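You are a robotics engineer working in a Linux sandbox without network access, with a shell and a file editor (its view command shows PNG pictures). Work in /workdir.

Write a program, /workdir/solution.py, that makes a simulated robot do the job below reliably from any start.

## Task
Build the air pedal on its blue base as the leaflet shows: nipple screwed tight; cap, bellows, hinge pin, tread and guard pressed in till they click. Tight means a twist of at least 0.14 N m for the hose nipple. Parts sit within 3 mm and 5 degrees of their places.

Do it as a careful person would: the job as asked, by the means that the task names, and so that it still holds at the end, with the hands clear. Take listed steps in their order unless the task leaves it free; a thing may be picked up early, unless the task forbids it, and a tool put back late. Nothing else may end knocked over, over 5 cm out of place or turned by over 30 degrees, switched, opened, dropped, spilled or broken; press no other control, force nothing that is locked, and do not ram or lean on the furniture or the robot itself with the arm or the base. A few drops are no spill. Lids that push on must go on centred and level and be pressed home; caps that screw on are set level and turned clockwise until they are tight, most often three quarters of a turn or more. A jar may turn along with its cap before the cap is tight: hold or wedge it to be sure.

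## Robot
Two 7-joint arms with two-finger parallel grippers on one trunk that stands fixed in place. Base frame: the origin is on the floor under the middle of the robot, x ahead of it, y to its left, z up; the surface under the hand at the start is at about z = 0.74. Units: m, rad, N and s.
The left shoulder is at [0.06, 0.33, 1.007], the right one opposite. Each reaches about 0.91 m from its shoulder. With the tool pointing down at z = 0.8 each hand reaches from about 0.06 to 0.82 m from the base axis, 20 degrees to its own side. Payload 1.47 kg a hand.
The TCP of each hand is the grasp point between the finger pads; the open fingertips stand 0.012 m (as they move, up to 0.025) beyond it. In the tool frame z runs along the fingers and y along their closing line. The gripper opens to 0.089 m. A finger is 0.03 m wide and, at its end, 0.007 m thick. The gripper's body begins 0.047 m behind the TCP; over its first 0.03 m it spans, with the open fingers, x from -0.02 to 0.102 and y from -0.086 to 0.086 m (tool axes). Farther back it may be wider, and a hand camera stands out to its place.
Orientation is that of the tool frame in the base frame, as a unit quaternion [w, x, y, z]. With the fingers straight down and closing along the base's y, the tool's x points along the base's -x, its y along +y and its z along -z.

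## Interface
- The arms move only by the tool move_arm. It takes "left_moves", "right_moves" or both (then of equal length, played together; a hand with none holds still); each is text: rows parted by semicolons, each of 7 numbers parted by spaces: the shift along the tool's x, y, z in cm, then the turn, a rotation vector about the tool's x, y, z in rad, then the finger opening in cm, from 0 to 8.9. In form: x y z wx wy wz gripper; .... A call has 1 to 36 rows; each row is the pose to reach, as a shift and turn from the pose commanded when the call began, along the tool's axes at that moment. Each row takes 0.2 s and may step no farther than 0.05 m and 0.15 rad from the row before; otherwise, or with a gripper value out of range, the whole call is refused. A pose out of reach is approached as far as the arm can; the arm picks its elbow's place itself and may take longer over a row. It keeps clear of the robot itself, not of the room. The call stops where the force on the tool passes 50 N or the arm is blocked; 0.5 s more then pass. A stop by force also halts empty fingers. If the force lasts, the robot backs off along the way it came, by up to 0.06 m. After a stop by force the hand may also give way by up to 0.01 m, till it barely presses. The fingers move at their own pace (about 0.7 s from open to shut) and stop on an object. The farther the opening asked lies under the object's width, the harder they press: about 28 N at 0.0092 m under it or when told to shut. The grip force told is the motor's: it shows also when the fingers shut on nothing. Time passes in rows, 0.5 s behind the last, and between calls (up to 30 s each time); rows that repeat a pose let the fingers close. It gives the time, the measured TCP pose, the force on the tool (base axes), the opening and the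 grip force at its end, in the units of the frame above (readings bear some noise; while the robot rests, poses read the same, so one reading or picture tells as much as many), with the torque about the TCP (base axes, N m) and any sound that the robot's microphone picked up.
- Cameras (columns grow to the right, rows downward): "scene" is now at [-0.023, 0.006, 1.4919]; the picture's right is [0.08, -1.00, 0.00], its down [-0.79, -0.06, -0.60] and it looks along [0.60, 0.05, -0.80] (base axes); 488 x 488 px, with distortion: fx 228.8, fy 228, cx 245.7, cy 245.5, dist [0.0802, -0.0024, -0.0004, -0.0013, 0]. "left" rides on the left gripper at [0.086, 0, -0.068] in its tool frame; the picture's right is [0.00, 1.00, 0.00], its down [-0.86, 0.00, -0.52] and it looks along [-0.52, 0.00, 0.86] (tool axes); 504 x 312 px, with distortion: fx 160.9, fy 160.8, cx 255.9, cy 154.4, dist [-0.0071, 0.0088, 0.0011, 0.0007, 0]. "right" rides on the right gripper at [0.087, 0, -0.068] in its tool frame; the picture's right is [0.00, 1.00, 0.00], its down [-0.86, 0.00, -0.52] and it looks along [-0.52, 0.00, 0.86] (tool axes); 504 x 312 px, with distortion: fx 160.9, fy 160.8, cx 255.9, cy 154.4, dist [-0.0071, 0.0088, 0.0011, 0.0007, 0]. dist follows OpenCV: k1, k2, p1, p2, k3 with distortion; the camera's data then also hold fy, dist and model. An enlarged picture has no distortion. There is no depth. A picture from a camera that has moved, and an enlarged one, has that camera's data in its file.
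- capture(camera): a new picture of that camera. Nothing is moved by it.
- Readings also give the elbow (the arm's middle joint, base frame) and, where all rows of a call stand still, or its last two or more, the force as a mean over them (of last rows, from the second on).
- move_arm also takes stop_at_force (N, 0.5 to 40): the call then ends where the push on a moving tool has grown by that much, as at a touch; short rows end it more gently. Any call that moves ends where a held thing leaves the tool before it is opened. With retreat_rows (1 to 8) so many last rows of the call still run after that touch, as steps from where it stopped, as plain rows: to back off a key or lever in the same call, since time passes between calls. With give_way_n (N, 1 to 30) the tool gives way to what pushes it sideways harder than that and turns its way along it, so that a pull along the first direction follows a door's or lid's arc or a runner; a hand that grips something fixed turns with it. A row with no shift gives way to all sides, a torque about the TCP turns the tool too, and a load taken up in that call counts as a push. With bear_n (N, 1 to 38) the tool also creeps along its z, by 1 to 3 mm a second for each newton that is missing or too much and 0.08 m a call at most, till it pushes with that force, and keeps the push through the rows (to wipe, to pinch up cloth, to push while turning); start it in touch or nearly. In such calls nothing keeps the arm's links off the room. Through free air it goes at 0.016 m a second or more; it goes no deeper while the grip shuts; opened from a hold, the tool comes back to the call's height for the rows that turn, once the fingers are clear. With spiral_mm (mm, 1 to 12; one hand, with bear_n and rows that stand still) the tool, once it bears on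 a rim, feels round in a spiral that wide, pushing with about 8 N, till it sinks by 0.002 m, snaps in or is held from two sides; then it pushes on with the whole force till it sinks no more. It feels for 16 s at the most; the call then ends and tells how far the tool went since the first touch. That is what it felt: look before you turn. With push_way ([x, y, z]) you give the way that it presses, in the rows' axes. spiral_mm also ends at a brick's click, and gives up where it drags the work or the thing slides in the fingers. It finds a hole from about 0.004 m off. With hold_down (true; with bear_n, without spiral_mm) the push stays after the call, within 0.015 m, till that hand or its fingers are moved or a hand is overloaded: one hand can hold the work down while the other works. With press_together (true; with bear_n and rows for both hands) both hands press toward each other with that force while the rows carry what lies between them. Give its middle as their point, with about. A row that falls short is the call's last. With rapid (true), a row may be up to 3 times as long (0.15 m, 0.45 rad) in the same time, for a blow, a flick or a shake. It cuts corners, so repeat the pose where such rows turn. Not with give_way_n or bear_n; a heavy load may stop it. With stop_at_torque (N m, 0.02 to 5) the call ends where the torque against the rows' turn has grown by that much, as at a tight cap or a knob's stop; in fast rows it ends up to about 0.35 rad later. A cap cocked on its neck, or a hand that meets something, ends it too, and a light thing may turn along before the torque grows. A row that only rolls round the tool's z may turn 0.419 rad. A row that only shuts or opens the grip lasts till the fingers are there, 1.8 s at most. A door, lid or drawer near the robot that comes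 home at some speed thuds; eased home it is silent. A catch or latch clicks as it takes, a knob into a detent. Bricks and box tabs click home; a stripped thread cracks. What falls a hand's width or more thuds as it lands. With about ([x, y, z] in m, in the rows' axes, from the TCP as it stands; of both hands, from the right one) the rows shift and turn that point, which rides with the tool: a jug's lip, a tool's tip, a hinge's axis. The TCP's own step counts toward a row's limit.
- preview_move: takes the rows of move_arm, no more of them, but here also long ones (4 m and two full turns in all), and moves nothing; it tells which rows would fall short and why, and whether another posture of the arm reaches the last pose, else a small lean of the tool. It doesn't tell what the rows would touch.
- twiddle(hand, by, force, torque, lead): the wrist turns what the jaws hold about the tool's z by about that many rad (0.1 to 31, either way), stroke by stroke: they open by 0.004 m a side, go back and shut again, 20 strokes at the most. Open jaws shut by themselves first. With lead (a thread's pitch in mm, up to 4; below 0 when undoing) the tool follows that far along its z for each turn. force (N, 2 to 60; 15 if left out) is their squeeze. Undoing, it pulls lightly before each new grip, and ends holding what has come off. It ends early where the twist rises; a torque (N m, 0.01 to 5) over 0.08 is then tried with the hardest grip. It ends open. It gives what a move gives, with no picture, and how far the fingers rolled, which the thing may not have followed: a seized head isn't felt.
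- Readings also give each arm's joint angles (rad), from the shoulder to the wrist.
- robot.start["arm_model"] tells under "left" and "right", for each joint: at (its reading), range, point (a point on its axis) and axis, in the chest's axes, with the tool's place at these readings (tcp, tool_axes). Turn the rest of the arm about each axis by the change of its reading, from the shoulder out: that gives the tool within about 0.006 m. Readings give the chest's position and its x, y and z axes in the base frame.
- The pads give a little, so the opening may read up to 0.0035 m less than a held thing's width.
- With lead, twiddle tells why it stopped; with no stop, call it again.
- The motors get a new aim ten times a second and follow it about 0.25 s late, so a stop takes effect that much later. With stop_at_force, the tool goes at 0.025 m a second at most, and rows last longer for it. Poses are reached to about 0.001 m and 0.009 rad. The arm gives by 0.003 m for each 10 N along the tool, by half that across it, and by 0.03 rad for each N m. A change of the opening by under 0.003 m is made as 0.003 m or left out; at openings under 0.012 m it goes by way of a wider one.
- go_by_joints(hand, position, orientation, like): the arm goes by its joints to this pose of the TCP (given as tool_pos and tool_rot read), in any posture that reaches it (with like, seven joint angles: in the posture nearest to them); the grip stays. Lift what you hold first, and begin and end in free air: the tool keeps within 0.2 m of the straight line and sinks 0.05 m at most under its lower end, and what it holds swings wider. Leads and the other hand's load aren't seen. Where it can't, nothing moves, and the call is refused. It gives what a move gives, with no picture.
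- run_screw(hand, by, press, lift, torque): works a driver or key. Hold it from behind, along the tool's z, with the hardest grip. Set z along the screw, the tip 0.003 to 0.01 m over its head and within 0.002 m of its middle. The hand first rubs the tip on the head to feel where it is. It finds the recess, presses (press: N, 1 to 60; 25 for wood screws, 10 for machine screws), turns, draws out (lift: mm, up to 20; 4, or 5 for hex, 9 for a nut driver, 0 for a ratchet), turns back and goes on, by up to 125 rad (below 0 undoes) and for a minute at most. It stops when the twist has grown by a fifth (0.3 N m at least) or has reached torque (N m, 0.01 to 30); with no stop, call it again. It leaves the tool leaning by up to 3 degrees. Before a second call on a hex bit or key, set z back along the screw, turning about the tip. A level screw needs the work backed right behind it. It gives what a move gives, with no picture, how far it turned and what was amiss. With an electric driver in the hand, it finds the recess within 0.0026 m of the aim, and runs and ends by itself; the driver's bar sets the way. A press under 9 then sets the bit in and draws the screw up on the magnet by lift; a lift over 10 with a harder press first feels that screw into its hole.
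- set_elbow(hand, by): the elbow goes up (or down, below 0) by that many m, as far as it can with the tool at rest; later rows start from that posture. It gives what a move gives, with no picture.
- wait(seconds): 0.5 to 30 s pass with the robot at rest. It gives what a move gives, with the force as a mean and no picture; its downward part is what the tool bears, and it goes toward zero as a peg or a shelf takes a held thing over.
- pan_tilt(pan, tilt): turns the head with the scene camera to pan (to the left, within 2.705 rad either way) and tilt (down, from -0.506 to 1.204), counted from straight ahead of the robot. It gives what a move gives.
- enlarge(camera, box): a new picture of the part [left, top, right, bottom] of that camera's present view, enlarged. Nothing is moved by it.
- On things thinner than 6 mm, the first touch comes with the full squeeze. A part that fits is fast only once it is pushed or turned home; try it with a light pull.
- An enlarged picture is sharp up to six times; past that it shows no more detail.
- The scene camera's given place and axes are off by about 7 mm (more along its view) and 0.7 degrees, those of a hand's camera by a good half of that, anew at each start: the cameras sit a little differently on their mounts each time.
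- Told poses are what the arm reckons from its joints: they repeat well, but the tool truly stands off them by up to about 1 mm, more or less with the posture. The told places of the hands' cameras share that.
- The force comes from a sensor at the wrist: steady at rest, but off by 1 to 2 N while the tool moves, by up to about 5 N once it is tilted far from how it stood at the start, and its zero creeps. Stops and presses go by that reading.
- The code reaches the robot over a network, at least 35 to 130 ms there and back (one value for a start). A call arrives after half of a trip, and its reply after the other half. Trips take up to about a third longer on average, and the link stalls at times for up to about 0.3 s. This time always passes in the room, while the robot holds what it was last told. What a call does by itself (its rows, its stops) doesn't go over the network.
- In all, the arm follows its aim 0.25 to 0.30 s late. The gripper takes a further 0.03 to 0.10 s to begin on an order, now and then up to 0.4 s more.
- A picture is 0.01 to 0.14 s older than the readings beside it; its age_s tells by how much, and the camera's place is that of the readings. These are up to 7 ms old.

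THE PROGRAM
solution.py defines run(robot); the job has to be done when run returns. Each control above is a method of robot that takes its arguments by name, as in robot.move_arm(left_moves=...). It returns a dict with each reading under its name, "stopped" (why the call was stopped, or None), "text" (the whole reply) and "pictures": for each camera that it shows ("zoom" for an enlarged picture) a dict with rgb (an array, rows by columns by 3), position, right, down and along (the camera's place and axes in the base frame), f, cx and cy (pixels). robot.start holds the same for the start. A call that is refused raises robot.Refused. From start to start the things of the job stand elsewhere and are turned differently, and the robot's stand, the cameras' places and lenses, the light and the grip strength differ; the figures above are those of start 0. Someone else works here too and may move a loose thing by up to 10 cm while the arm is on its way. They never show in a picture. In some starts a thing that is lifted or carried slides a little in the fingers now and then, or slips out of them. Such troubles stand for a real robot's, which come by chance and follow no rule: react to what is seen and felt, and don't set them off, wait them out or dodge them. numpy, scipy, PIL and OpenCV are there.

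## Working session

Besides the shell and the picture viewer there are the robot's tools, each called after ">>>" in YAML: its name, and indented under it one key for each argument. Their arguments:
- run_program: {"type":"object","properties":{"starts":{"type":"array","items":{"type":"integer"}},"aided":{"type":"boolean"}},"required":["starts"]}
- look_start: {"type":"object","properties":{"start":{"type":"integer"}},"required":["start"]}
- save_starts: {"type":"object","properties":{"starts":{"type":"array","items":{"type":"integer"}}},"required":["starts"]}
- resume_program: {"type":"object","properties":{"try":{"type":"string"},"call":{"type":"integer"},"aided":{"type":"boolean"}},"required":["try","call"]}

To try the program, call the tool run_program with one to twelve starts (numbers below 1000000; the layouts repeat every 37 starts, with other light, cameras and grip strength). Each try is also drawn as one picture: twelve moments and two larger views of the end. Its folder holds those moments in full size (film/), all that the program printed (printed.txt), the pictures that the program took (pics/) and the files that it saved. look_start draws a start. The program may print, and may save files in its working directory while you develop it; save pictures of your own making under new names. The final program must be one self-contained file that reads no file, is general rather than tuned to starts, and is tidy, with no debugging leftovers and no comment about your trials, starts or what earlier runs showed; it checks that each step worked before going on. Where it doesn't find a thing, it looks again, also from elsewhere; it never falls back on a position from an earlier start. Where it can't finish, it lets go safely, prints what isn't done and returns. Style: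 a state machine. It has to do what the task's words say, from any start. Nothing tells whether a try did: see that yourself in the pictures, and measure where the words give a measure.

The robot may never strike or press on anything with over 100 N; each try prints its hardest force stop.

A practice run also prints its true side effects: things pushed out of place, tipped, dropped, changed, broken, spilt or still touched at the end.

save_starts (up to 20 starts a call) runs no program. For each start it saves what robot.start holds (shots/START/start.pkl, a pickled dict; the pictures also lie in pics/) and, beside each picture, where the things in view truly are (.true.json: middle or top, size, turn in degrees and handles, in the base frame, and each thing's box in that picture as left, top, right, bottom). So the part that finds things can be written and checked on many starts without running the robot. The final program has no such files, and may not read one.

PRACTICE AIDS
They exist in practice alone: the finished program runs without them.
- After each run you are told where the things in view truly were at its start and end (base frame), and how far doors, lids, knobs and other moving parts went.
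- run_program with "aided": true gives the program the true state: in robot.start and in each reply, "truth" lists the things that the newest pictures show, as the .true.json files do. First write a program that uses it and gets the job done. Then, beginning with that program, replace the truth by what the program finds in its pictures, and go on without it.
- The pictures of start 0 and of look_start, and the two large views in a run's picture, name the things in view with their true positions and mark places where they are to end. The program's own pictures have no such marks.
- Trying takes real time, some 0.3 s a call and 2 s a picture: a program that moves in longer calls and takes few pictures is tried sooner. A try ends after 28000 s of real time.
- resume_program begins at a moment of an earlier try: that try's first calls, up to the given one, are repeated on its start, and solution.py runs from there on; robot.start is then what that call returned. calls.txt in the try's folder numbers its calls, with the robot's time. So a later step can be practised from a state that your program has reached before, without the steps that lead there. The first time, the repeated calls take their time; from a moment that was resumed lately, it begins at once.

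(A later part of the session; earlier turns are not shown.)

>>> run_program:
  starts: [100012,100013,100014,100015,100016,100017,100018,100019,100020,100021,100022,100023]
  aided: true

```text
start 100012: the program ran to its end; ended at 781 s after 569 calls; force stops 0; side effects: none; picture: runs/047_start100012/film.png
truly, at the start (base frame, m): return spring middle [0.543, -0.085, 0.748], turned -112.0 degrees; return spring middle [0.753, 0.052, 0.755], turned -57.0 degrees; pedal treadle middle [0.69, 0.241, 0.753], turned 165.0 degrees; hose nipple middle [0.472, -0.138, 0.752], turned 104.0 degrees; dust cap middle [0.662, -0.303, 0.747], turned -131.0 degrees; air bellows middle [0.431, -0.031, 0.755], turned 11.0 degrees; hinge pin middle [0.586, -0.12, 0.757], turned -98.0 degrees; ribbed tread middle [0.526, 0.307, 0.752], turned -19.0 degrees; toe guard middle [0.71, 0.373, 0.765], turned -175.0 degrees; pedal parts board middle [0.609, -0.142, 0.75], turned -113.0 degrees; tread rest middle [0.49, 0.25, 0.748], turned -96.0 degrees; pedal base middle [0.594, 0.05, 0.763], turned -90.0 degrees; bench motor cord middle [0.751, -0.359, 0.753]; green motor wire middle [0.576, -0.459, 0.748]; black motor wire middle [0.598, -0.475, 0.75]; white motor wire middle [0.619, -0.49, 0.753]
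truly, at the end (base frame, m): return spring middle [0.609, 0.04, 0.766], turned 33.0 degrees; return spring middle [0.609, 0.065, 0.766], turned 8.0 degrees; pedal treadle middle [0.571, 0.053, 0.772], turned -91.0 degrees; hose nipple middle [0.673, 0.052, 0.772], turned -136.0 degrees; dust cap middle [0.674, 0.052, 0.786], turned -125.0 degrees; air bellows middle [0.565, 0.054, 0.766], turned -84.0 degrees; hinge pin middle [0.521, 0.047, 0.772], turned 179.0 degrees; ribbed tread middle [0.578, 0.053, 0.788], turned 89.0 degrees; toe guard middle [0.62, 0.053, 0.799], turned 89.0 degrees; belt pulley middle [0.403, 0.555, 0.749], turned -90.0 degrees; carbon brush middle [0.47, 0.591, 0.756], turned -95.0 degrees; shaft cap middle [0.532, 0.514, 0.756], turned -90.0 degrees; green spade terminal middle [0.509, -0.536, 0.743], turned -180.0 degrees; cooling fan middle [0.405, 0.65, 0.746], turned -90.0 degrees; shaft collar middle [0.532, 0.568, 0.756], turned -90.0 degrees; bearing board middle [0.5, 0.595, 0.75], turned -90.0 degrees
fitted: the nipple
fitted: the cap
TAKE: the bellows has been moved
fitted: the bellows
fitted: the spring
fitted: the spring
fitted: the treadle
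fitted: the pin
fitted: the tread
fitted: the guard
The air pedal is built.

start 100013: the program ran to its end; ended at 848 s after 622 calls; force stops 0; side effects: none; picture: runs/047_start100013/film.png
truly, at the start (base frame, m): return spring middle [0.54, -0.325, 0.755], turned -31.0 degrees; return spring middle [0.567, -0.153, 0.755], turned 53.0 degrees; pedal treadle middle [0.718, 0.07, 0.753], turned -93.0 degrees; hose nipple middle [0.642, -0.25, 0.752], turned -172.0 degrees; dust cap middle [0.672, -0.387, 0.747], turned 13.0 degrees; air bellows middle [0.524, 0.0, 0.755], turned 77.0 degrees; hinge pin middle [0.735, -0.201, 0.757], turned -73.0 degrees; ribbed tread middle [0.493, 0.144, 0.753], turned 71.0 degrees; toe guard middle [0.84, 0.204, 0.765], turned 44.0 degrees; tread rest middle [0.565, 0.136, 0.748], turned -78.0 degrees; pedal base middle [0.694, -0.05, 0.763], turned -90.0 degrees
truly, at the end (base frame, m): return spring middle [0.708, -0.038, 0.766], turned 11.0 degrees; return spring middle [0.707, -0.063, 0.766], turned 28.0 degrees; pedal treadle middle [0.67, -0.048, 0.772], turned -93.0 degrees; hose nipple middle [0.772, -0.054, 0.772], turned -148.0 degrees; dust cap middle [0.772, -0.054, 0.785], turned 52.0 degrees; air bellows middle [0.664, -0.048, 0.766], turned 9.0 degrees; hinge pin middle [0.619, -0.053, 0.772], turned -5.0 degrees; ribbed tread middle [0.677, -0.048, 0.787], turned 87.0 degrees; toe guard middle [0.719, -0.051, 0.799], turned 87.0 degrees; belt pulley middle [0.503, 0.455, 0.749], turned -90.0 degrees; cooling fan middle [0.505, 0.55, 0.746], turned -90.0 degrees; carbon brush middle [0.57, 0.491, 0.756], turned -95.0 degrees; carbon brush middle [0.57, 0.564, 0.756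], turned -85.0 degrees; bearing board middle [0.6, 0.495, 0.75], turned -90.0 degrees; shaft collar middle [0.632, 0.468, 0.756], turned -90.0 degrees; ball bearing middle [0.632, 0.522, 0.759], turned -90.0 degrees
TAKE: the fingers have missed the nipple
fitted: the nipple
SEAT: the right arm was stopped: stopped (right hand): the held thing left the tool; the commanded pose is now the measured one
TAKE: the fingers have missed the cap
fitted: the cap
fitted: the bellows
fitted: the spring
fitted: the spring
fitted: the treadle
fitted: the pin
fitted: the tread
fitted: the guard
The air pedal is built.

start 100014: the program ran to its end; ended at 785 s after 554 calls; force stops 0; side effects: none; picture: runs/047_start100014/film.png
truly, at the start (base frame, m): return spring middle [0.537, -0.259, 0.755], turned -122.0 degrees; return spring middle [0.575, -0.147, 0.755], turned 3.0 degrees; pedal treadle middle [0.726, 0.262, 0.753], turned -48.0 degrees; hose nipple middle [0.788, -0.101, 0.752], turned -88.0 degrees; dust cap middle [0.463, -0.07, 0.747], turned 89.0 degrees; air bellows middle [0.58, -0.009, 0.755], turned 5.0 degrees; hinge pin middle [0.651, -0.126, 0.757], turned -71.0 degrees; ribbed tread middle [0.602, 0.231, 0.746], turned 166.0 degrees; toe guard middle [0.769, 0.434, 0.765], turned 101.0 degrees; tread rest middle [0.59, 0.335, 0.748], turned -90.0 degrees; pedal base middle [0.644, 0.1, 0.763], turned -90.0 degrees
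truly, at the end (base frame, m): return spring middle [0.659, 0.09, 0.766], turned -146.0 degrees; return spring middle [0.659, 0.114, 0.766], turned 91.0 degrees; pedal treadle middle [0.622, 0.103, 0.772], turned -91.0 degrees; hose nipple middle [0.724, 0.1, 0.772], turned 144.0 degrees; dust cap middle [0.724, 0.101, 0.786], turned -113.0 degrees; air bellows middle [0.616, 0.103, 0.766], turned 73.0 degrees; hinge pin middle [0.571, 0.097, 0.772], turned 179.0 degrees; ribbed tread middle [0.629, 0.103, 0.788], turned 88.0 degrees; toe guard middle [0.671, 0.102, 0.799], turned 89.0 degrees; belt pulley middle [0.453, 0.605, 0.749], turned -90.0 degrees; green spade terminal middle [0.559, -0.486, 0.743], turned -180.0 degrees; carbon brush middle [0.52, 0.641, 0.756], turned -95.0 degrees; shaft cap middle [0.582, 0.564, 0.756], turned -90.0 degrees; cooling fan middle [0.455, 0.7, 0.746], turned -90.0 degrees; black spade terminal middle [0.599, -0.486, 0.743], turned -180.0 degrees; bearing board middle [0.55, 0.645, 0.75], turned -90.0 degrees
TAKE: the fingers have missed the nipple
fitted: the nipple
fitted: the cap
fitted: the bellows
fitted: the spring
fitted: the spring
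fitted: the treadle
fitted: the pin
fitted: the tread
fitted: the guard
The air pedal is built.

start 100015: the program ran to its end; ended at 771 s after 569 calls; force stops 0; side effects: none; picture: runs/047_start100015/film.png
truly, at the start (base frame, m): return spring middle [0.704, -0.473, 0.755], turned 172.0 degrees; return spring middle [0.772, -0.149, 0.755], turned -138.0 degrees; pedal treadle middle [0.643, 0.037, 0.753], turned -78.0 degrees; hose nipple middle [0.651, -0.421, 0.752], turned -97.0 degrees; dust cap middle [0.631, -0.224, 0.747], turned -126.0 degrees; air bellows middle [0.52, -0.281, 0.755], turned -72.0 degrees; hinge pin middle [0.69, -0.279, 0.757], turned -78.0 degrees; ribbed tread middle [0.5, 0.186, 0.753], turned 27.0 degrees; toe guard middle [0.75, 0.159, 0.765], turned -165.0 degrees; tread rest middle [0.507, 0.138, 0.748], turned -101.0 degrees; pedal base middle [0.644, -0.1, 0.763], turned -90.0 degrees
truly, at the end (base frame, m): return spring middle [0.657, -0.112, 0.766], turned 126.0 degrees; return spring middle [0.657, -0.086, 0.766], turned -140.0 degrees; pedal treadle middle [0.62, -0.097, 0.772], turned -91.0 degrees; hose nipple middle [0.722, -0.1, 0.772], turned -159.0 degrees; dust cap middle [0.722, -0.1, 0.786], turned 157.0 degrees; air bellows middle [0.614, -0.097, 0.766], turned 14.0 degrees; hinge pin middle [0.569, -0.103, 0.772], turned -179.0 degrees; ribbed tread middle [0.627, -0.097, 0.787], turned 89.0 degrees; toe guard middle [0.669, -0.099, 0.799], turned -91.0 degrees; cooling fan middle [0.455, 0.5, 0.746], turned -90.0 degrees; belt pulley middle [0.453, 0.405, 0.749], turned -90.0 degrees; carbon brush middle [0.52, 0.441, 0.756], turned -95.0 degrees; carbon brush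 middle [0.52, 0.514, 0.756], turned -85.0 degrees; bearing board middle [0.55, 0.445, 0.75], turned -90.0 degrees; ball bearing middle [0.582, 0.472, 0.759], turned -90.0 degrees; ball bearing middle [0.582, 0.526, 0.759], turned -90.0 degrees
fitted: the nipple
fitted: the cap
fitted: the bellows
fitted: the spring
fitted: the spring
fitted: the treadle
fitted: the pin
fitted: the tread
SEAT: the left arm was stopped: stopped (left hand): the held thing left the tool; the commanded pose is now the measured one
fitted: the guard
The air pedal is built.

start 100016: the program ran to its end; ended at 685 s after 545 calls; force stops 0; side effects: none; picture: runs/047_start100016/film.png
truly, at the start (base frame, m): return spring middle [0.53, -0.162, 0.755], turned -134.0 degrees; return spring middle [0.741, -0.068, 0.755], turned 122.0 degrees; pedal treadle middle [0.609, 0.095, 0.753], turned -83.0 degrees; hose nipple middle [0.632, -0.413, 0.752], turned -144.0 degrees; dust cap middle [0.443, -0.182, 0.747], turned -74.0 degrees; air bellows middle [0.437, -0.094, 0.755], turned 148.0 degrees; hinge pin middle [0.594, -0.287, 0.757], turned -69.0 degrees; ribbed tread middle [0.422, 0.119, 0.746], turned -176.0 degrees; toe guard middle [0.689, 0.242, 0.765], turned -151.0 degrees; tread rest middle [0.54, 0.185, 0.748], turned -90.0 degrees; pedal parts board middle [0.626, -0.292, 0.75], turned -80.0 degrees; pedal base middle [0.594, -0.05, 0.763], turned -90.0 degrees
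truly, at the end (base frame, m): return spring middle [0.609, -0.037, 0.766], turned -45.0 degrees; return spring middle [0.609, -0.062, 0.766], turned 76.0 degrees; pedal treadle middle [0.571, -0.048, 0.772], turned -91.0 degrees; hose nipple middle [0.673, -0.051, 0.772], turned -158.0 degrees; dust cap middle [0.673, -0.051, 0.785], turned 90.0 degrees; air bellows middle [0.565, -0.048, 0.766], turned -77.0 degrees; hinge pin middle [0.52, -0.054, 0.772], turned -179.0 degrees; ribbed tread middle [0.578, -0.049, 0.787], turned -91.0 degrees; toe guard middle [0.62, -0.049, 0.799], turned 89.0 degrees; belt pulley middle [0.403, 0.455, 0.749], turned -90.0 degrees; cooling fan middle [0.405, 0.55, 0.746], turned -90.0 degrees; carbon brush middle [0.47, 0.491, 0.756], turned -95.0 degrees; carbon brush middle [0.47, 0.564, 0.756], turned -85.0 degrees; bearing board middle [0.5, 0.495, 0.75], turned -90.0 degrees; shaft collar middle [0.532, 0.468, 0.756], turned -90.0 degrees; ball bearing middle [0.532, 0.522, 0.759], turned -90.0 degrees
fitted: the nipple
fitted: the cap
fitted: the bellows
fitted: the spring
fitted: the spring
fitted: the treadle
fitted: the pin
fitted: the tread
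fitted: the guard
The air pedal is built.

start 100017: the program ran to its end; ended at 766 s after 592 calls; force stops 0; side effects: none; picture: runs/047_start100017/film.png
truly, at the start (base frame, m): return spring middle [0.605, -0.168, 0.755], turned 8.0 degrees; return spring middle [0.434, -0.117, 0.755], turned -57.0 degrees; pedal treadle middle [0.693, 0.114, 0.753], turned 179.0 degrees; hose nipple middle [0.759, -0.183, 0.752], turned 133.0 degrees; dust cap middle [0.506, -0.163, 0.747], turned -135.0 degrees; air bellows middle [0.431, 0.099, 0.755], turned -15.0 degrees; hinge pin middle [0.699, -0.285, 0.757], turned -59.0 degrees; ribbed tread middle [0.79, -0.049, 0.746], turned 171.0 degrees; toe guard middle [0.671, 0.273, 0.765], turned -9.0 degrees; tread rest middle [0.59, 0.185, 0.748], turned -90.0 degrees; pedal base middle [0.644, -0.05, 0.763], turned -90.0 degrees; shaft cap middle [0.582, 0.414, 0.756], turned -90.0 degrees; belt pulley middle [0.453, 0.455, 0.749], turned -90.0 degrees; carbon brush middle [0.52, 0.491, 0.756], turned -95.0 degrees; motor armature middle [0.71, 0.43, 0.854], turned -90.0 degrees; shaft collar middle [0.582, 0.468, 0.756], turned -90.0 degrees
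truly, at the end (base frame, m): return spring middle [0.657, -0.035, 0.766], turned 96.0 degrees; return spring middle [0.656, -0.062, 0.766], turned -81.0 degrees; pedal treadle middle [0.619, -0.047, 0.772], turned -91.0 degrees; hose nipple middle [0.721, -0.05, 0.772], turned 166.0 degrees; dust cap middle [0.721, -0.05, 0.785], turned 135.0 degrees; air bellows middle [0.613, -0.047, 0.766], turned -83.0 degrees; hinge pin middle [0.568, -0.053, 0.772], turned 180.0 degrees; ribbed tread middle [0.626, -0.047, 0.787], turned -91.0 degrees; toe guard middle [0.668, -0.049, 0.799], turned 89.0 degrees; belt pulley middle [0.453, 0.455, 0.749], turned -90.0 degrees; cooling fan middle [0.455, 0.55, 0.746], turned -90.0 degrees; carbon brush middle [0.52, 0.491, 0.756], turned -95.0 degrees; carbon brush middle [0.52, 0.564, 0.756], turned -85.0 degrees; bearing board middle [0.55, 0.495, 0.75], turned -90.0 degrees; shaft collar middle [0.582, 0.468, 0.756], turned -90.0 degrees; ball bearing middle [0.582, 0.522, 0.759], turned -90.0 degrees
fitted: the nipple
fitted: the cap
fitted: the bellows
fitted: the spring
fitted: the spring
fitted: the treadle
fitted: the pin
fitted: the tread
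fitted: the guard
The air pedal is built.

start 100018: the program ran to its end; ended at 960 s after 658 calls; force stops 0; side effects: none; picture: runs/047_start100018/film.png
truly, at the start (base frame, m): return spring middle [0.691, -0.166, 0.755], turned 18.0 degrees; return spring middle [0.839, -0.291, 0.755], turned 26.0 degrees; pedal treadle middle [0.701, 0.097, 0.753], turned -26.0 degrees; hose nipple middle [0.56, -0.248, 0.752], turned -16.0 degrees; dust cap middle [0.556, -0.361, 0.747], turned -137.0 degrees; air bellows middle [0.424, 0.163, 0.755], turned -34.0 degrees; hinge pin middle [0.629, -0.267, 0.757], turned -79.0 degrees; ribbed tread middle [0.588, 0.18, 0.758], turned -178.0 degrees; toe guard middle [0.719, 0.246, 0.765], turned -80.0 degrees; tread rest middle [0.55, 0.186, 0.748], turned -62.0 degrees; pedal base middle [0.594, -0.05, 0.763], turned -90.0 degrees; shaft cap middle [0.532, 0.414, 0.756], turned -90.0 degrees; pedal parts board middle [0.66, -0.277, 0.75], turned -89.0 degrees; motor armature middle [0.66, 0.43, 0.854], turned -90.0 degrees; belt pulley middle [0.403, 0.455, 0.749], turned -90.0 degrees; shaft collar middle [0.532, 0.468, 0.756], turned -90.0 degrees
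truly, at the end (base frame, m): return spring middle [0.609, -0.037, 0.766], turned -63.0 degrees; return spring middle [0.608, -0.063, 0.766], turned -88.0 degrees; pedal treadle middle [0.571, -0.048, 0.772], turned -92.0 degrees; hose nipple middle [0.673, -0.052, 0.772], turned -6.0 degrees; dust cap middle [0.673, -0.052, 0.785], turned -116.0 degrees; air bellows middle [0.565, -0.048, 0.766], turned 9.0 degrees; hinge pin middle [0.52, -0.054, 0.772], turned -3.0 degrees; ribbed tread middle [0.578, -0.048, 0.787], turned -92.0 degrees; toe guard middle [0.62, -0.05, 0.799], turned 88.0 degrees; belt pulley middle [0.403, 0.455, 0.749], turned -90.0 degrees; cooling fan middle [0.405, 0.55, 0.746], turned -90.0 degrees; carbon brush middle [0.47, 0.491, 0.756], turned -95.0 degrees; carbon brush middle [0.47, 0.564, 0.756], turned -85.0 degrees; bearing board middle [0.5, 0.495, 0.75], turned -90.0 degrees; shaft collar middle [0.532, 0.468, 0.756], turned -90.0 degrees; ball bearing middle [0.532, 0.522, 0.759], turned -90.0 degrees
TAKE: the nipple is not where it was
SEAT: the left arm was stopped: stopped (left hand): the held thing left the tool; the commanded pose is now the measured one
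TAKE: the fingers have missed the nipple
fitted: the nipple
fitted: the cap
TAKE: the fingers have missed the bellows
fitted: the bellows
fitted: the spring
fitted: the spring
fitted: the treadle
fitted: the pin
fitted: the tread
fitted: the guard
The air pedal is built.

start 100019: the program ran to its end; ended at 791 s after 569 calls; force stops 0; side effects: none; picture: runs/047_start100019/film.png
truly, at the start (base frame, m): return spring middle [0.829, -0.018, 0.755], turned 154.0 degrees; return spring middle [0.529, 0.089, 0.755], turned 163.0 degrees; pedal treadle middle [0.692, 0.158, 0.753], turned -87.0 degrees; hose nipple middle [0.609, -0.16, 0.752], turned -151.0 degrees; dust cap middle [0.825, -0.101, 0.747], turned -11.0 degrees; air bellows middle [0.469, 0.048, 0.755], turned 148.0 degrees; hinge pin middle [0.708, -0.163, 0.757], turned -76.0 degrees; ribbed tread middle [0.49, 0.167, 0.746], turned 21.0 degrees; toe guard middle [0.777, 0.293, 0.765], turned -111.0 degrees; tread rest middle [0.64, 0.285, 0.748], turned -90.0 degrees
truly, at the end (base frame, m): return spring middle [0.708, 0.066, 0.766], turned 48.0 degrees; pedal treadle middle [0.67, 0.055, 0.772], turned -92.0 degrees; hose nipple middle [0.772, 0.05, 0.772], turned -114.0 degrees; dust cap middle [0.772, 0.05, 0.785], turned -114.0 degrees; air bellows middle [0.664, 0.055, 0.766], turned 54.0 degrees; hinge pin middle [0.619, 0.049, 0.772], turned -4.0 degrees; ribbed tread middle [0.677, 0.055, 0.787], turned 88.0 degrees; toe guard middle [0.719, 0.052, 0.799], turned 88.0 degrees; belt pulley middle [0.503, 0.555, 0.749], turned -90.0 degrees; cooling fan middle [0.505, 0.65, 0.746], turned -90.0 degrees; carbon brush middle [0.57, 0.591, 0.756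], turned -95.0 degrees; green spade terminal middle [0.609, -0.536, 0.743], turned -180.0 degrees; shaft cap middle [0.632, 0.514, 0.756], turned -90.0 degrees; bearing board middle [0.6, 0.595, 0.75], turned -90.0 degrees; carbon brush middle [0.57, 0.664, 0.756], turned -85.0 degrees; shaft collar middle [0.632, 0.568, 0.756], turned -90.0 degrees
fitted: the nipple
fitted: the cap
fitted: the bellows
fitted: the spring
fitted: the spring
TAKE: the treadle has slipped out
fitted: the treadle
fitted: the pin
fitted: the tread
fitted: the guard
The air pedal is built.

start 100020: the program ran to its end; ended at 599 s after 351 calls; force stops 0; side effects: none; picture: runs/047_start100020/film.png
truly, at the start (base frame, m): return spring middle [0.641, -0.342, 0.755], turned -114.0 degrees; return spring middle [0.492, -0.104, 0.755], turned -117.0 degrees; pedal treadle middle [0.546, 0.317, 0.753], turned 89.0 degrees; hose nipple middle [0.481, -0.269, 0.752], turned -28.0 degrees; dust cap middle [0.427, -0.066, 0.747], turned 65.0 degrees; air bellows middle [0.767, 0.326, 0.755], turned 122.0 degrees; hinge pin middle [0.632, -0.182, 0.757], turned -70.0 degrees; ribbed tread middle [0.672, 0.225, 0.746], turned -160.0 degrees; toe guard middle [0.43, 0.041, 0.765], turned -100.0 degrees; tread rest middle [0.54, 0.235, 0.748], turned -90.0 degrees; pedal base middle [0.594, 0.0, 0.763], turned -90.0 degrees; pedal parts board middle [0.664, -0.188, 0.75], turned -80.0 degrees; shaft cap middle [0.532, 0.464, 0.756], turned -90.0 degrees
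truly, at the end (base frame, m): return spring middle [0.641, -0.342, 0.755], turned -114.0 degrees; return spring middle [0.492, -0.104, 0.755], turned -117.0 degrees; pedal treadle middle [0.546, 0.317, 0.753], turned 89.0 degrees; hose nipple middle [0.735, -0.007, 0.775], turned 111.0 degrees; dust cap middle [0.427, -0.066, 0.747], turned 65.0 degrees; air bellows middle [0.767, 0.326, 0.755], turned 122.0 degrees; hinge pin middle [0.632, -0.182, 0.757], turned -70.0 degrees; ribbed tread middle [0.672, 0.228, 0.746], turned -163.0 degrees; toe guard middle [0.43, 0.041, 0.765], turned -100.0 degrees; belt pulley middle [0.403, 0.505, 0.749], turned -90.0 degrees; carbon brush middle [0.47, 0.541, 0.756], turned -95.0 degrees; cooling fan middle [0.405, 0.6, 0.746], turned -90.0 degrees; bearing board middle [0.5, 0.545, 0.75], turned -90.0 degrees; shaft cap middle [0.532, 0.464, 0.756], turned -90.0 degrees; carbon brush middle [0.47, 0.614, 0.756], turned -85.0 degrees; shaft collar middle [0.532, 0.518, 0.756], turned -90.0 degrees
TAKE: the nipple has been moved
TAKE: the nipple has slipped out
SEAT: the left arm was stopped: stopped (left hand): the held thing left the tool; the commanded pose is now the measured one
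SEAT: the nipple has slipped out
TAKE: the nipple has been moved
TAKE: the nipple is not where it was
TAKE: the nipple has slipped out
TAKE: the nipple has been moved
SEAT: the left arm was stopped: stopped (left hand): the held thing left the tool; the commanded pose is now the measured one
TAKE: the fingers have missed the nipple
SEAT: the base is not where it was
SEAT: the base is not where it was
SEAT: the base is not where it was
Not done: nipple, cap, bellows, spring, spring, treadle, pin, tread, guard

start 100021: the program ran to its end; ended at 826 s after 616 calls; force stops 0; side effects: none; picture: runs/047_start100021/film.png
truly, at the start (base frame, m): return spring middle [0.477, -0.14, 0.755], turned -47.0 degrees; return spring middle [0.633, -0.326, 0.755], turned 95.0 degrees; pedal treadle middle [0.856, 0.223, 0.753], turned 101.0 degrees; hose nipple middle [0.677, -0.253, 0.752], turned 80.0 degrees; dust cap middle [0.543, -0.301, 0.747], turned -173.0 degrees; air bellows middle [0.709, 0.088, 0.755], turned 127.0 degrees; hinge pin middle [0.729, -0.269, 0.757], turned -81.0 degrees; ribbed tread middle [0.636, 0.191, 0.753], turned -157.0 degrees; toe guard middle [0.458, 0.01, 0.765], turned -163.0 degrees; tread rest middle [0.57, 0.208, 0.748], turned -113.0 degrees; belt pulley middle [0.503, 0.455, 0.749], turned -90.0 degrees; shaft cap middle [0.632, 0.414, 0.756], turned -90.0 degrees; pedal base middle [0.694, -0.05, 0.763], turned -90.0 degrees; carbon brush middle [0.57, 0.491, 0.756], turned -95.0 degrees; pedal parts board middle [0.758, -0.281, 0.75], turned -92.0 degrees; shaft collar middle [0.632, 0.468, 0.756], turned -90.0 degrees
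truly, at the end (base frame, m): return spring middle [0.709, -0.063, 0.766], turned -71.0 degrees; return spring middle [0.709, -0.037, 0.766], turned 145.0 degrees; pedal treadle middle [0.672, -0.048, 0.772], turned -91.0 degrees; hose nipple middle [0.774, -0.051, 0.772], turned 145.0 degrees; dust cap middle [0.774, -0.051, 0.785], turned 169.0 degrees; air bellows middle [0.666, -0.049, 0.766], turned 147.0 degrees; hinge pin middle [0.621, -0.055, 0.772], turned -180.0 degrees; ribbed tread middle [0.678, -0.049, 0.787], turned -91.0 degrees; toe guard middle [0.721, -0.05, 0.799], turned 89.0 degrees; belt pulley middle [0.503, 0.455, 0.749], turned -90.0 degrees; cooling fan middle [0.505, 0.55, 0.746], turned -90.0 degrees; carbon brush middle [0.57, 0.491, 0.756], turned -95.0 degrees; carbon brush middle [0.57, 0.564, 0.756], turned -85.0 degrees; bearing board middle [0.6, 0.495, 0.75], turned -90.0 degrees; shaft collar middle [0.632, 0.468, 0.756], turned -90.0 degrees; ball bearing middle [0.632, 0.522, 0.759], turned -90.0 degrees
fitted: the nipple
fitted: the cap
fitted: the bellows
fitted: the spring
fitted: the spring
fitted: the treadle
fitted: the pin
fitted: the tread
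fitted: the guard
The air pedal is built.

start 100022: the program ran to its end; ended at 716 s after 531 calls; force stops 0; side effects: none; picture: runs/047_start100022/film.png
truly, at the start (base frame, m): return spring middle [0.784, -0.099, 0.755], turned 162.0 degrees; return spring middle [0.502, -0.142, 0.755], turned -51.0 degrees; pedal treadle middle [0.705, 0.202, 0.753], turned -5.0 degrees; hose nipple middle [0.59, -0.211, 0.752], turned -72.0 degrees; dust cap middle [0.557, -0.048, 0.747], turned 39.0 degrees; air bellows middle [0.477, -0.071, 0.755], turned -121.0 degrees; hinge pin middle [0.675, -0.154, 0.757], turned -79.0 degrees; ribbed tread middle [0.467, 0.268, 0.746], turned -122.0 degrees; toe guard middle [0.739, 0.354, 0.765], turned -116.0 degrees; tread rest middle [0.59, 0.285, 0.748], turned -90.0 degrees; pedal base middle [0.644, 0.05, 0.763], turned -90.0 degrees; pedal parts board middle [0.705, -0.165, 0.75], turned -90.0 degrees; shaft cap middle [0.582, 0.514, 0.756], turned -90.0 degrees; motor armature middle [0.71, 0.53, 0.854], turned -90.0 degrees; belt pulley middle [0.453, 0.555, 0.749], turned -90.0 degrees; shaft collar middle [0.582, 0.568, 0.756], turned -90.0 degrees
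truly, at the end (base frame, m): return spring middle [0.658, 0.041, 0.766], turned -87.0 degrees; return spring middle [0.658, 0.066, 0.766], turned 37.0 degrees; pedal treadle middle [0.62, 0.054, 0.772], turned -91.0 degrees; hose nipple middle [0.722, 0.052, 0.772], turned -163.0 degrees; dust cap middle [0.723, 0.052, 0.786], turned -115.0 degrees; air bellows middle [0.614, 0.054, 0.766], turned 148.0 degrees; hinge pin middle [0.569, 0.048, 0.772], turned -179.0 degrees; ribbed tread middle [0.627, 0.054, 0.787], turned -92.0 degrees; toe guard middle [0.669, 0.053, 0.799], turned 89.0 degrees; belt pulley middle [0.453, 0.555, 0.749], turned -90.0 degrees; carbon brush middle [0.52, 0.591, 0.756], turned -95.0 degrees; cooling fan middle [0.455, 0.65, 0.746], turned -90.0 degrees; green spade terminal middle [0.559, -0.536, 0.743], turned -180.0 degrees; shaft cap middle [0.582, 0.514, 0.756], turned -90.0 degrees; bearing board middle [0.55, 0.595, 0.75], turned -90.0 degrees; shaft collar middle [0.582, 0.568, 0.756], turned -90.0 degrees
TAKE: the nipple is not where it was
fitted: the nipple
fitted: the cap
fitted: the bellows
fitted: the spring
fitted: the spring
fitted: the treadle
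fitted: the pin
fitted: the tread
fitted: the guard
The air pedal is built.

start 100023: the program ran to its end; ended at 1669 s after 1422 calls; force stops 0; side effects: none; picture: runs/047_start100023/film.png
truly, at the start (base frame, m): return spring middle [0.464, -0.318, 0.755], turned -120.0 degrees; return spring middle [0.522, -0.213, 0.755], turned 57.0 degrees; pedal treadle middle [0.706, 0.124, 0.753], turned -108.0 degrees; hose nipple middle [0.746, -0.201, 0.752], turned 148.0 degrees; dust cap middle [0.729, -0.097, 0.747], turned 113.0 degrees; air bellows middle [0.412, 0.005, 0.755], turned 150.0 degrees; hinge pin middle [0.644, -0.231, 0.757], turned -78.0 degrees; ribbed tread middle [0.512, 0.216, 0.759], turned -156.0 degrees; toe guard middle [0.733, 0.254, 0.765], turned -100.0 degrees; tread rest middle [0.547, 0.221, 0.748], turned -74.0 degrees; pedal parts board middle [0.674, -0.243, 0.75], turned -92.0 degrees; pedal base middle [0.644, 0.0, 0.763], turned -90.0 degrees; green motor wire middle [0.626, -0.509, 0.748]; black motor wire middle [0.648, -0.525, 0.75]; shaft cap middle [0.582, 0.464, 0.756], turned -90.0 degrees; bench motor cord middle [0.801, -0.409, 0.753]
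truly, at the end (base frame, m): return spring middle [0.657, -0.012, 0.766], turned -122.0 degrees; return spring middle [0.658, 0.014, 0.766], turned 146.0 degrees; pedal treadle middle [0.621, 0.003, 0.772], turned -92.0 degrees; hose nipple middle [0.723, -0.001, 0.772], turned -96.0 degrees; dust cap middle [0.723, -0.001, 0.785], turned -102.0 degrees; air bellows middle [0.615, 0.003, 0.766], turned -24.0 degrees; hinge pin middle [0.569, -0.002, 0.772], turned -165.0 degrees; ribbed tread middle [0.627, 0.003, 0.787], turned -92.0 degrees; toe guard middle [0.67, 0.001, 0.799], turned 88.0 degrees; belt pulley middle [0.453, 0.505, 0.749], turned -90.0 degrees; cooling fan middle [0.455, 0.6, 0.746], turned -90.0 degrees; carbon brush middle [0.52, 0.541, 0.756], turned -95.0 degrees; carbon brush middle [0.52, 0.614, 0.756], turned -85.0 degrees; bearing board middle [0.55, 0.545, 0.75], turned -90.0 degrees; shaft cap middle [0.582, 0.464, 0.756], turned -90.0 degrees; shaft collar middle [0.582, 0.518, 0.756], turned -90.0 degrees
fitted: the nipple
fitted: the cap
SEAT: the left arm was stopped: stopped (left hand): the held thing left the tool; the commanded pose is now the measured one
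SEAT: the bellows does not go in
SEAT: the bellows does not go in
TAKE: the bellows has slipped out
SEAT: the bellows does not go in
SEAT: the bellows does not go in
PUT_DOWN: the left arm was stopped: stopped (left hand): the held thing left the tool; the commanded pose is now the measured one
SEAT: the bellows does not go in
SEAT: the bellows does not go in
PUT_DOWN: the left arm was stopped: stopped (left hand): the held thing left the tool; the commanded pose is now the measured one
SEAT: the bellows does not go in
fitted: the bellows
fitted: the spring
fitted: the spring
fitted: the treadle
fitted: the pin
fitted: the tread
fitted: the guard
The air pedal is built.
```

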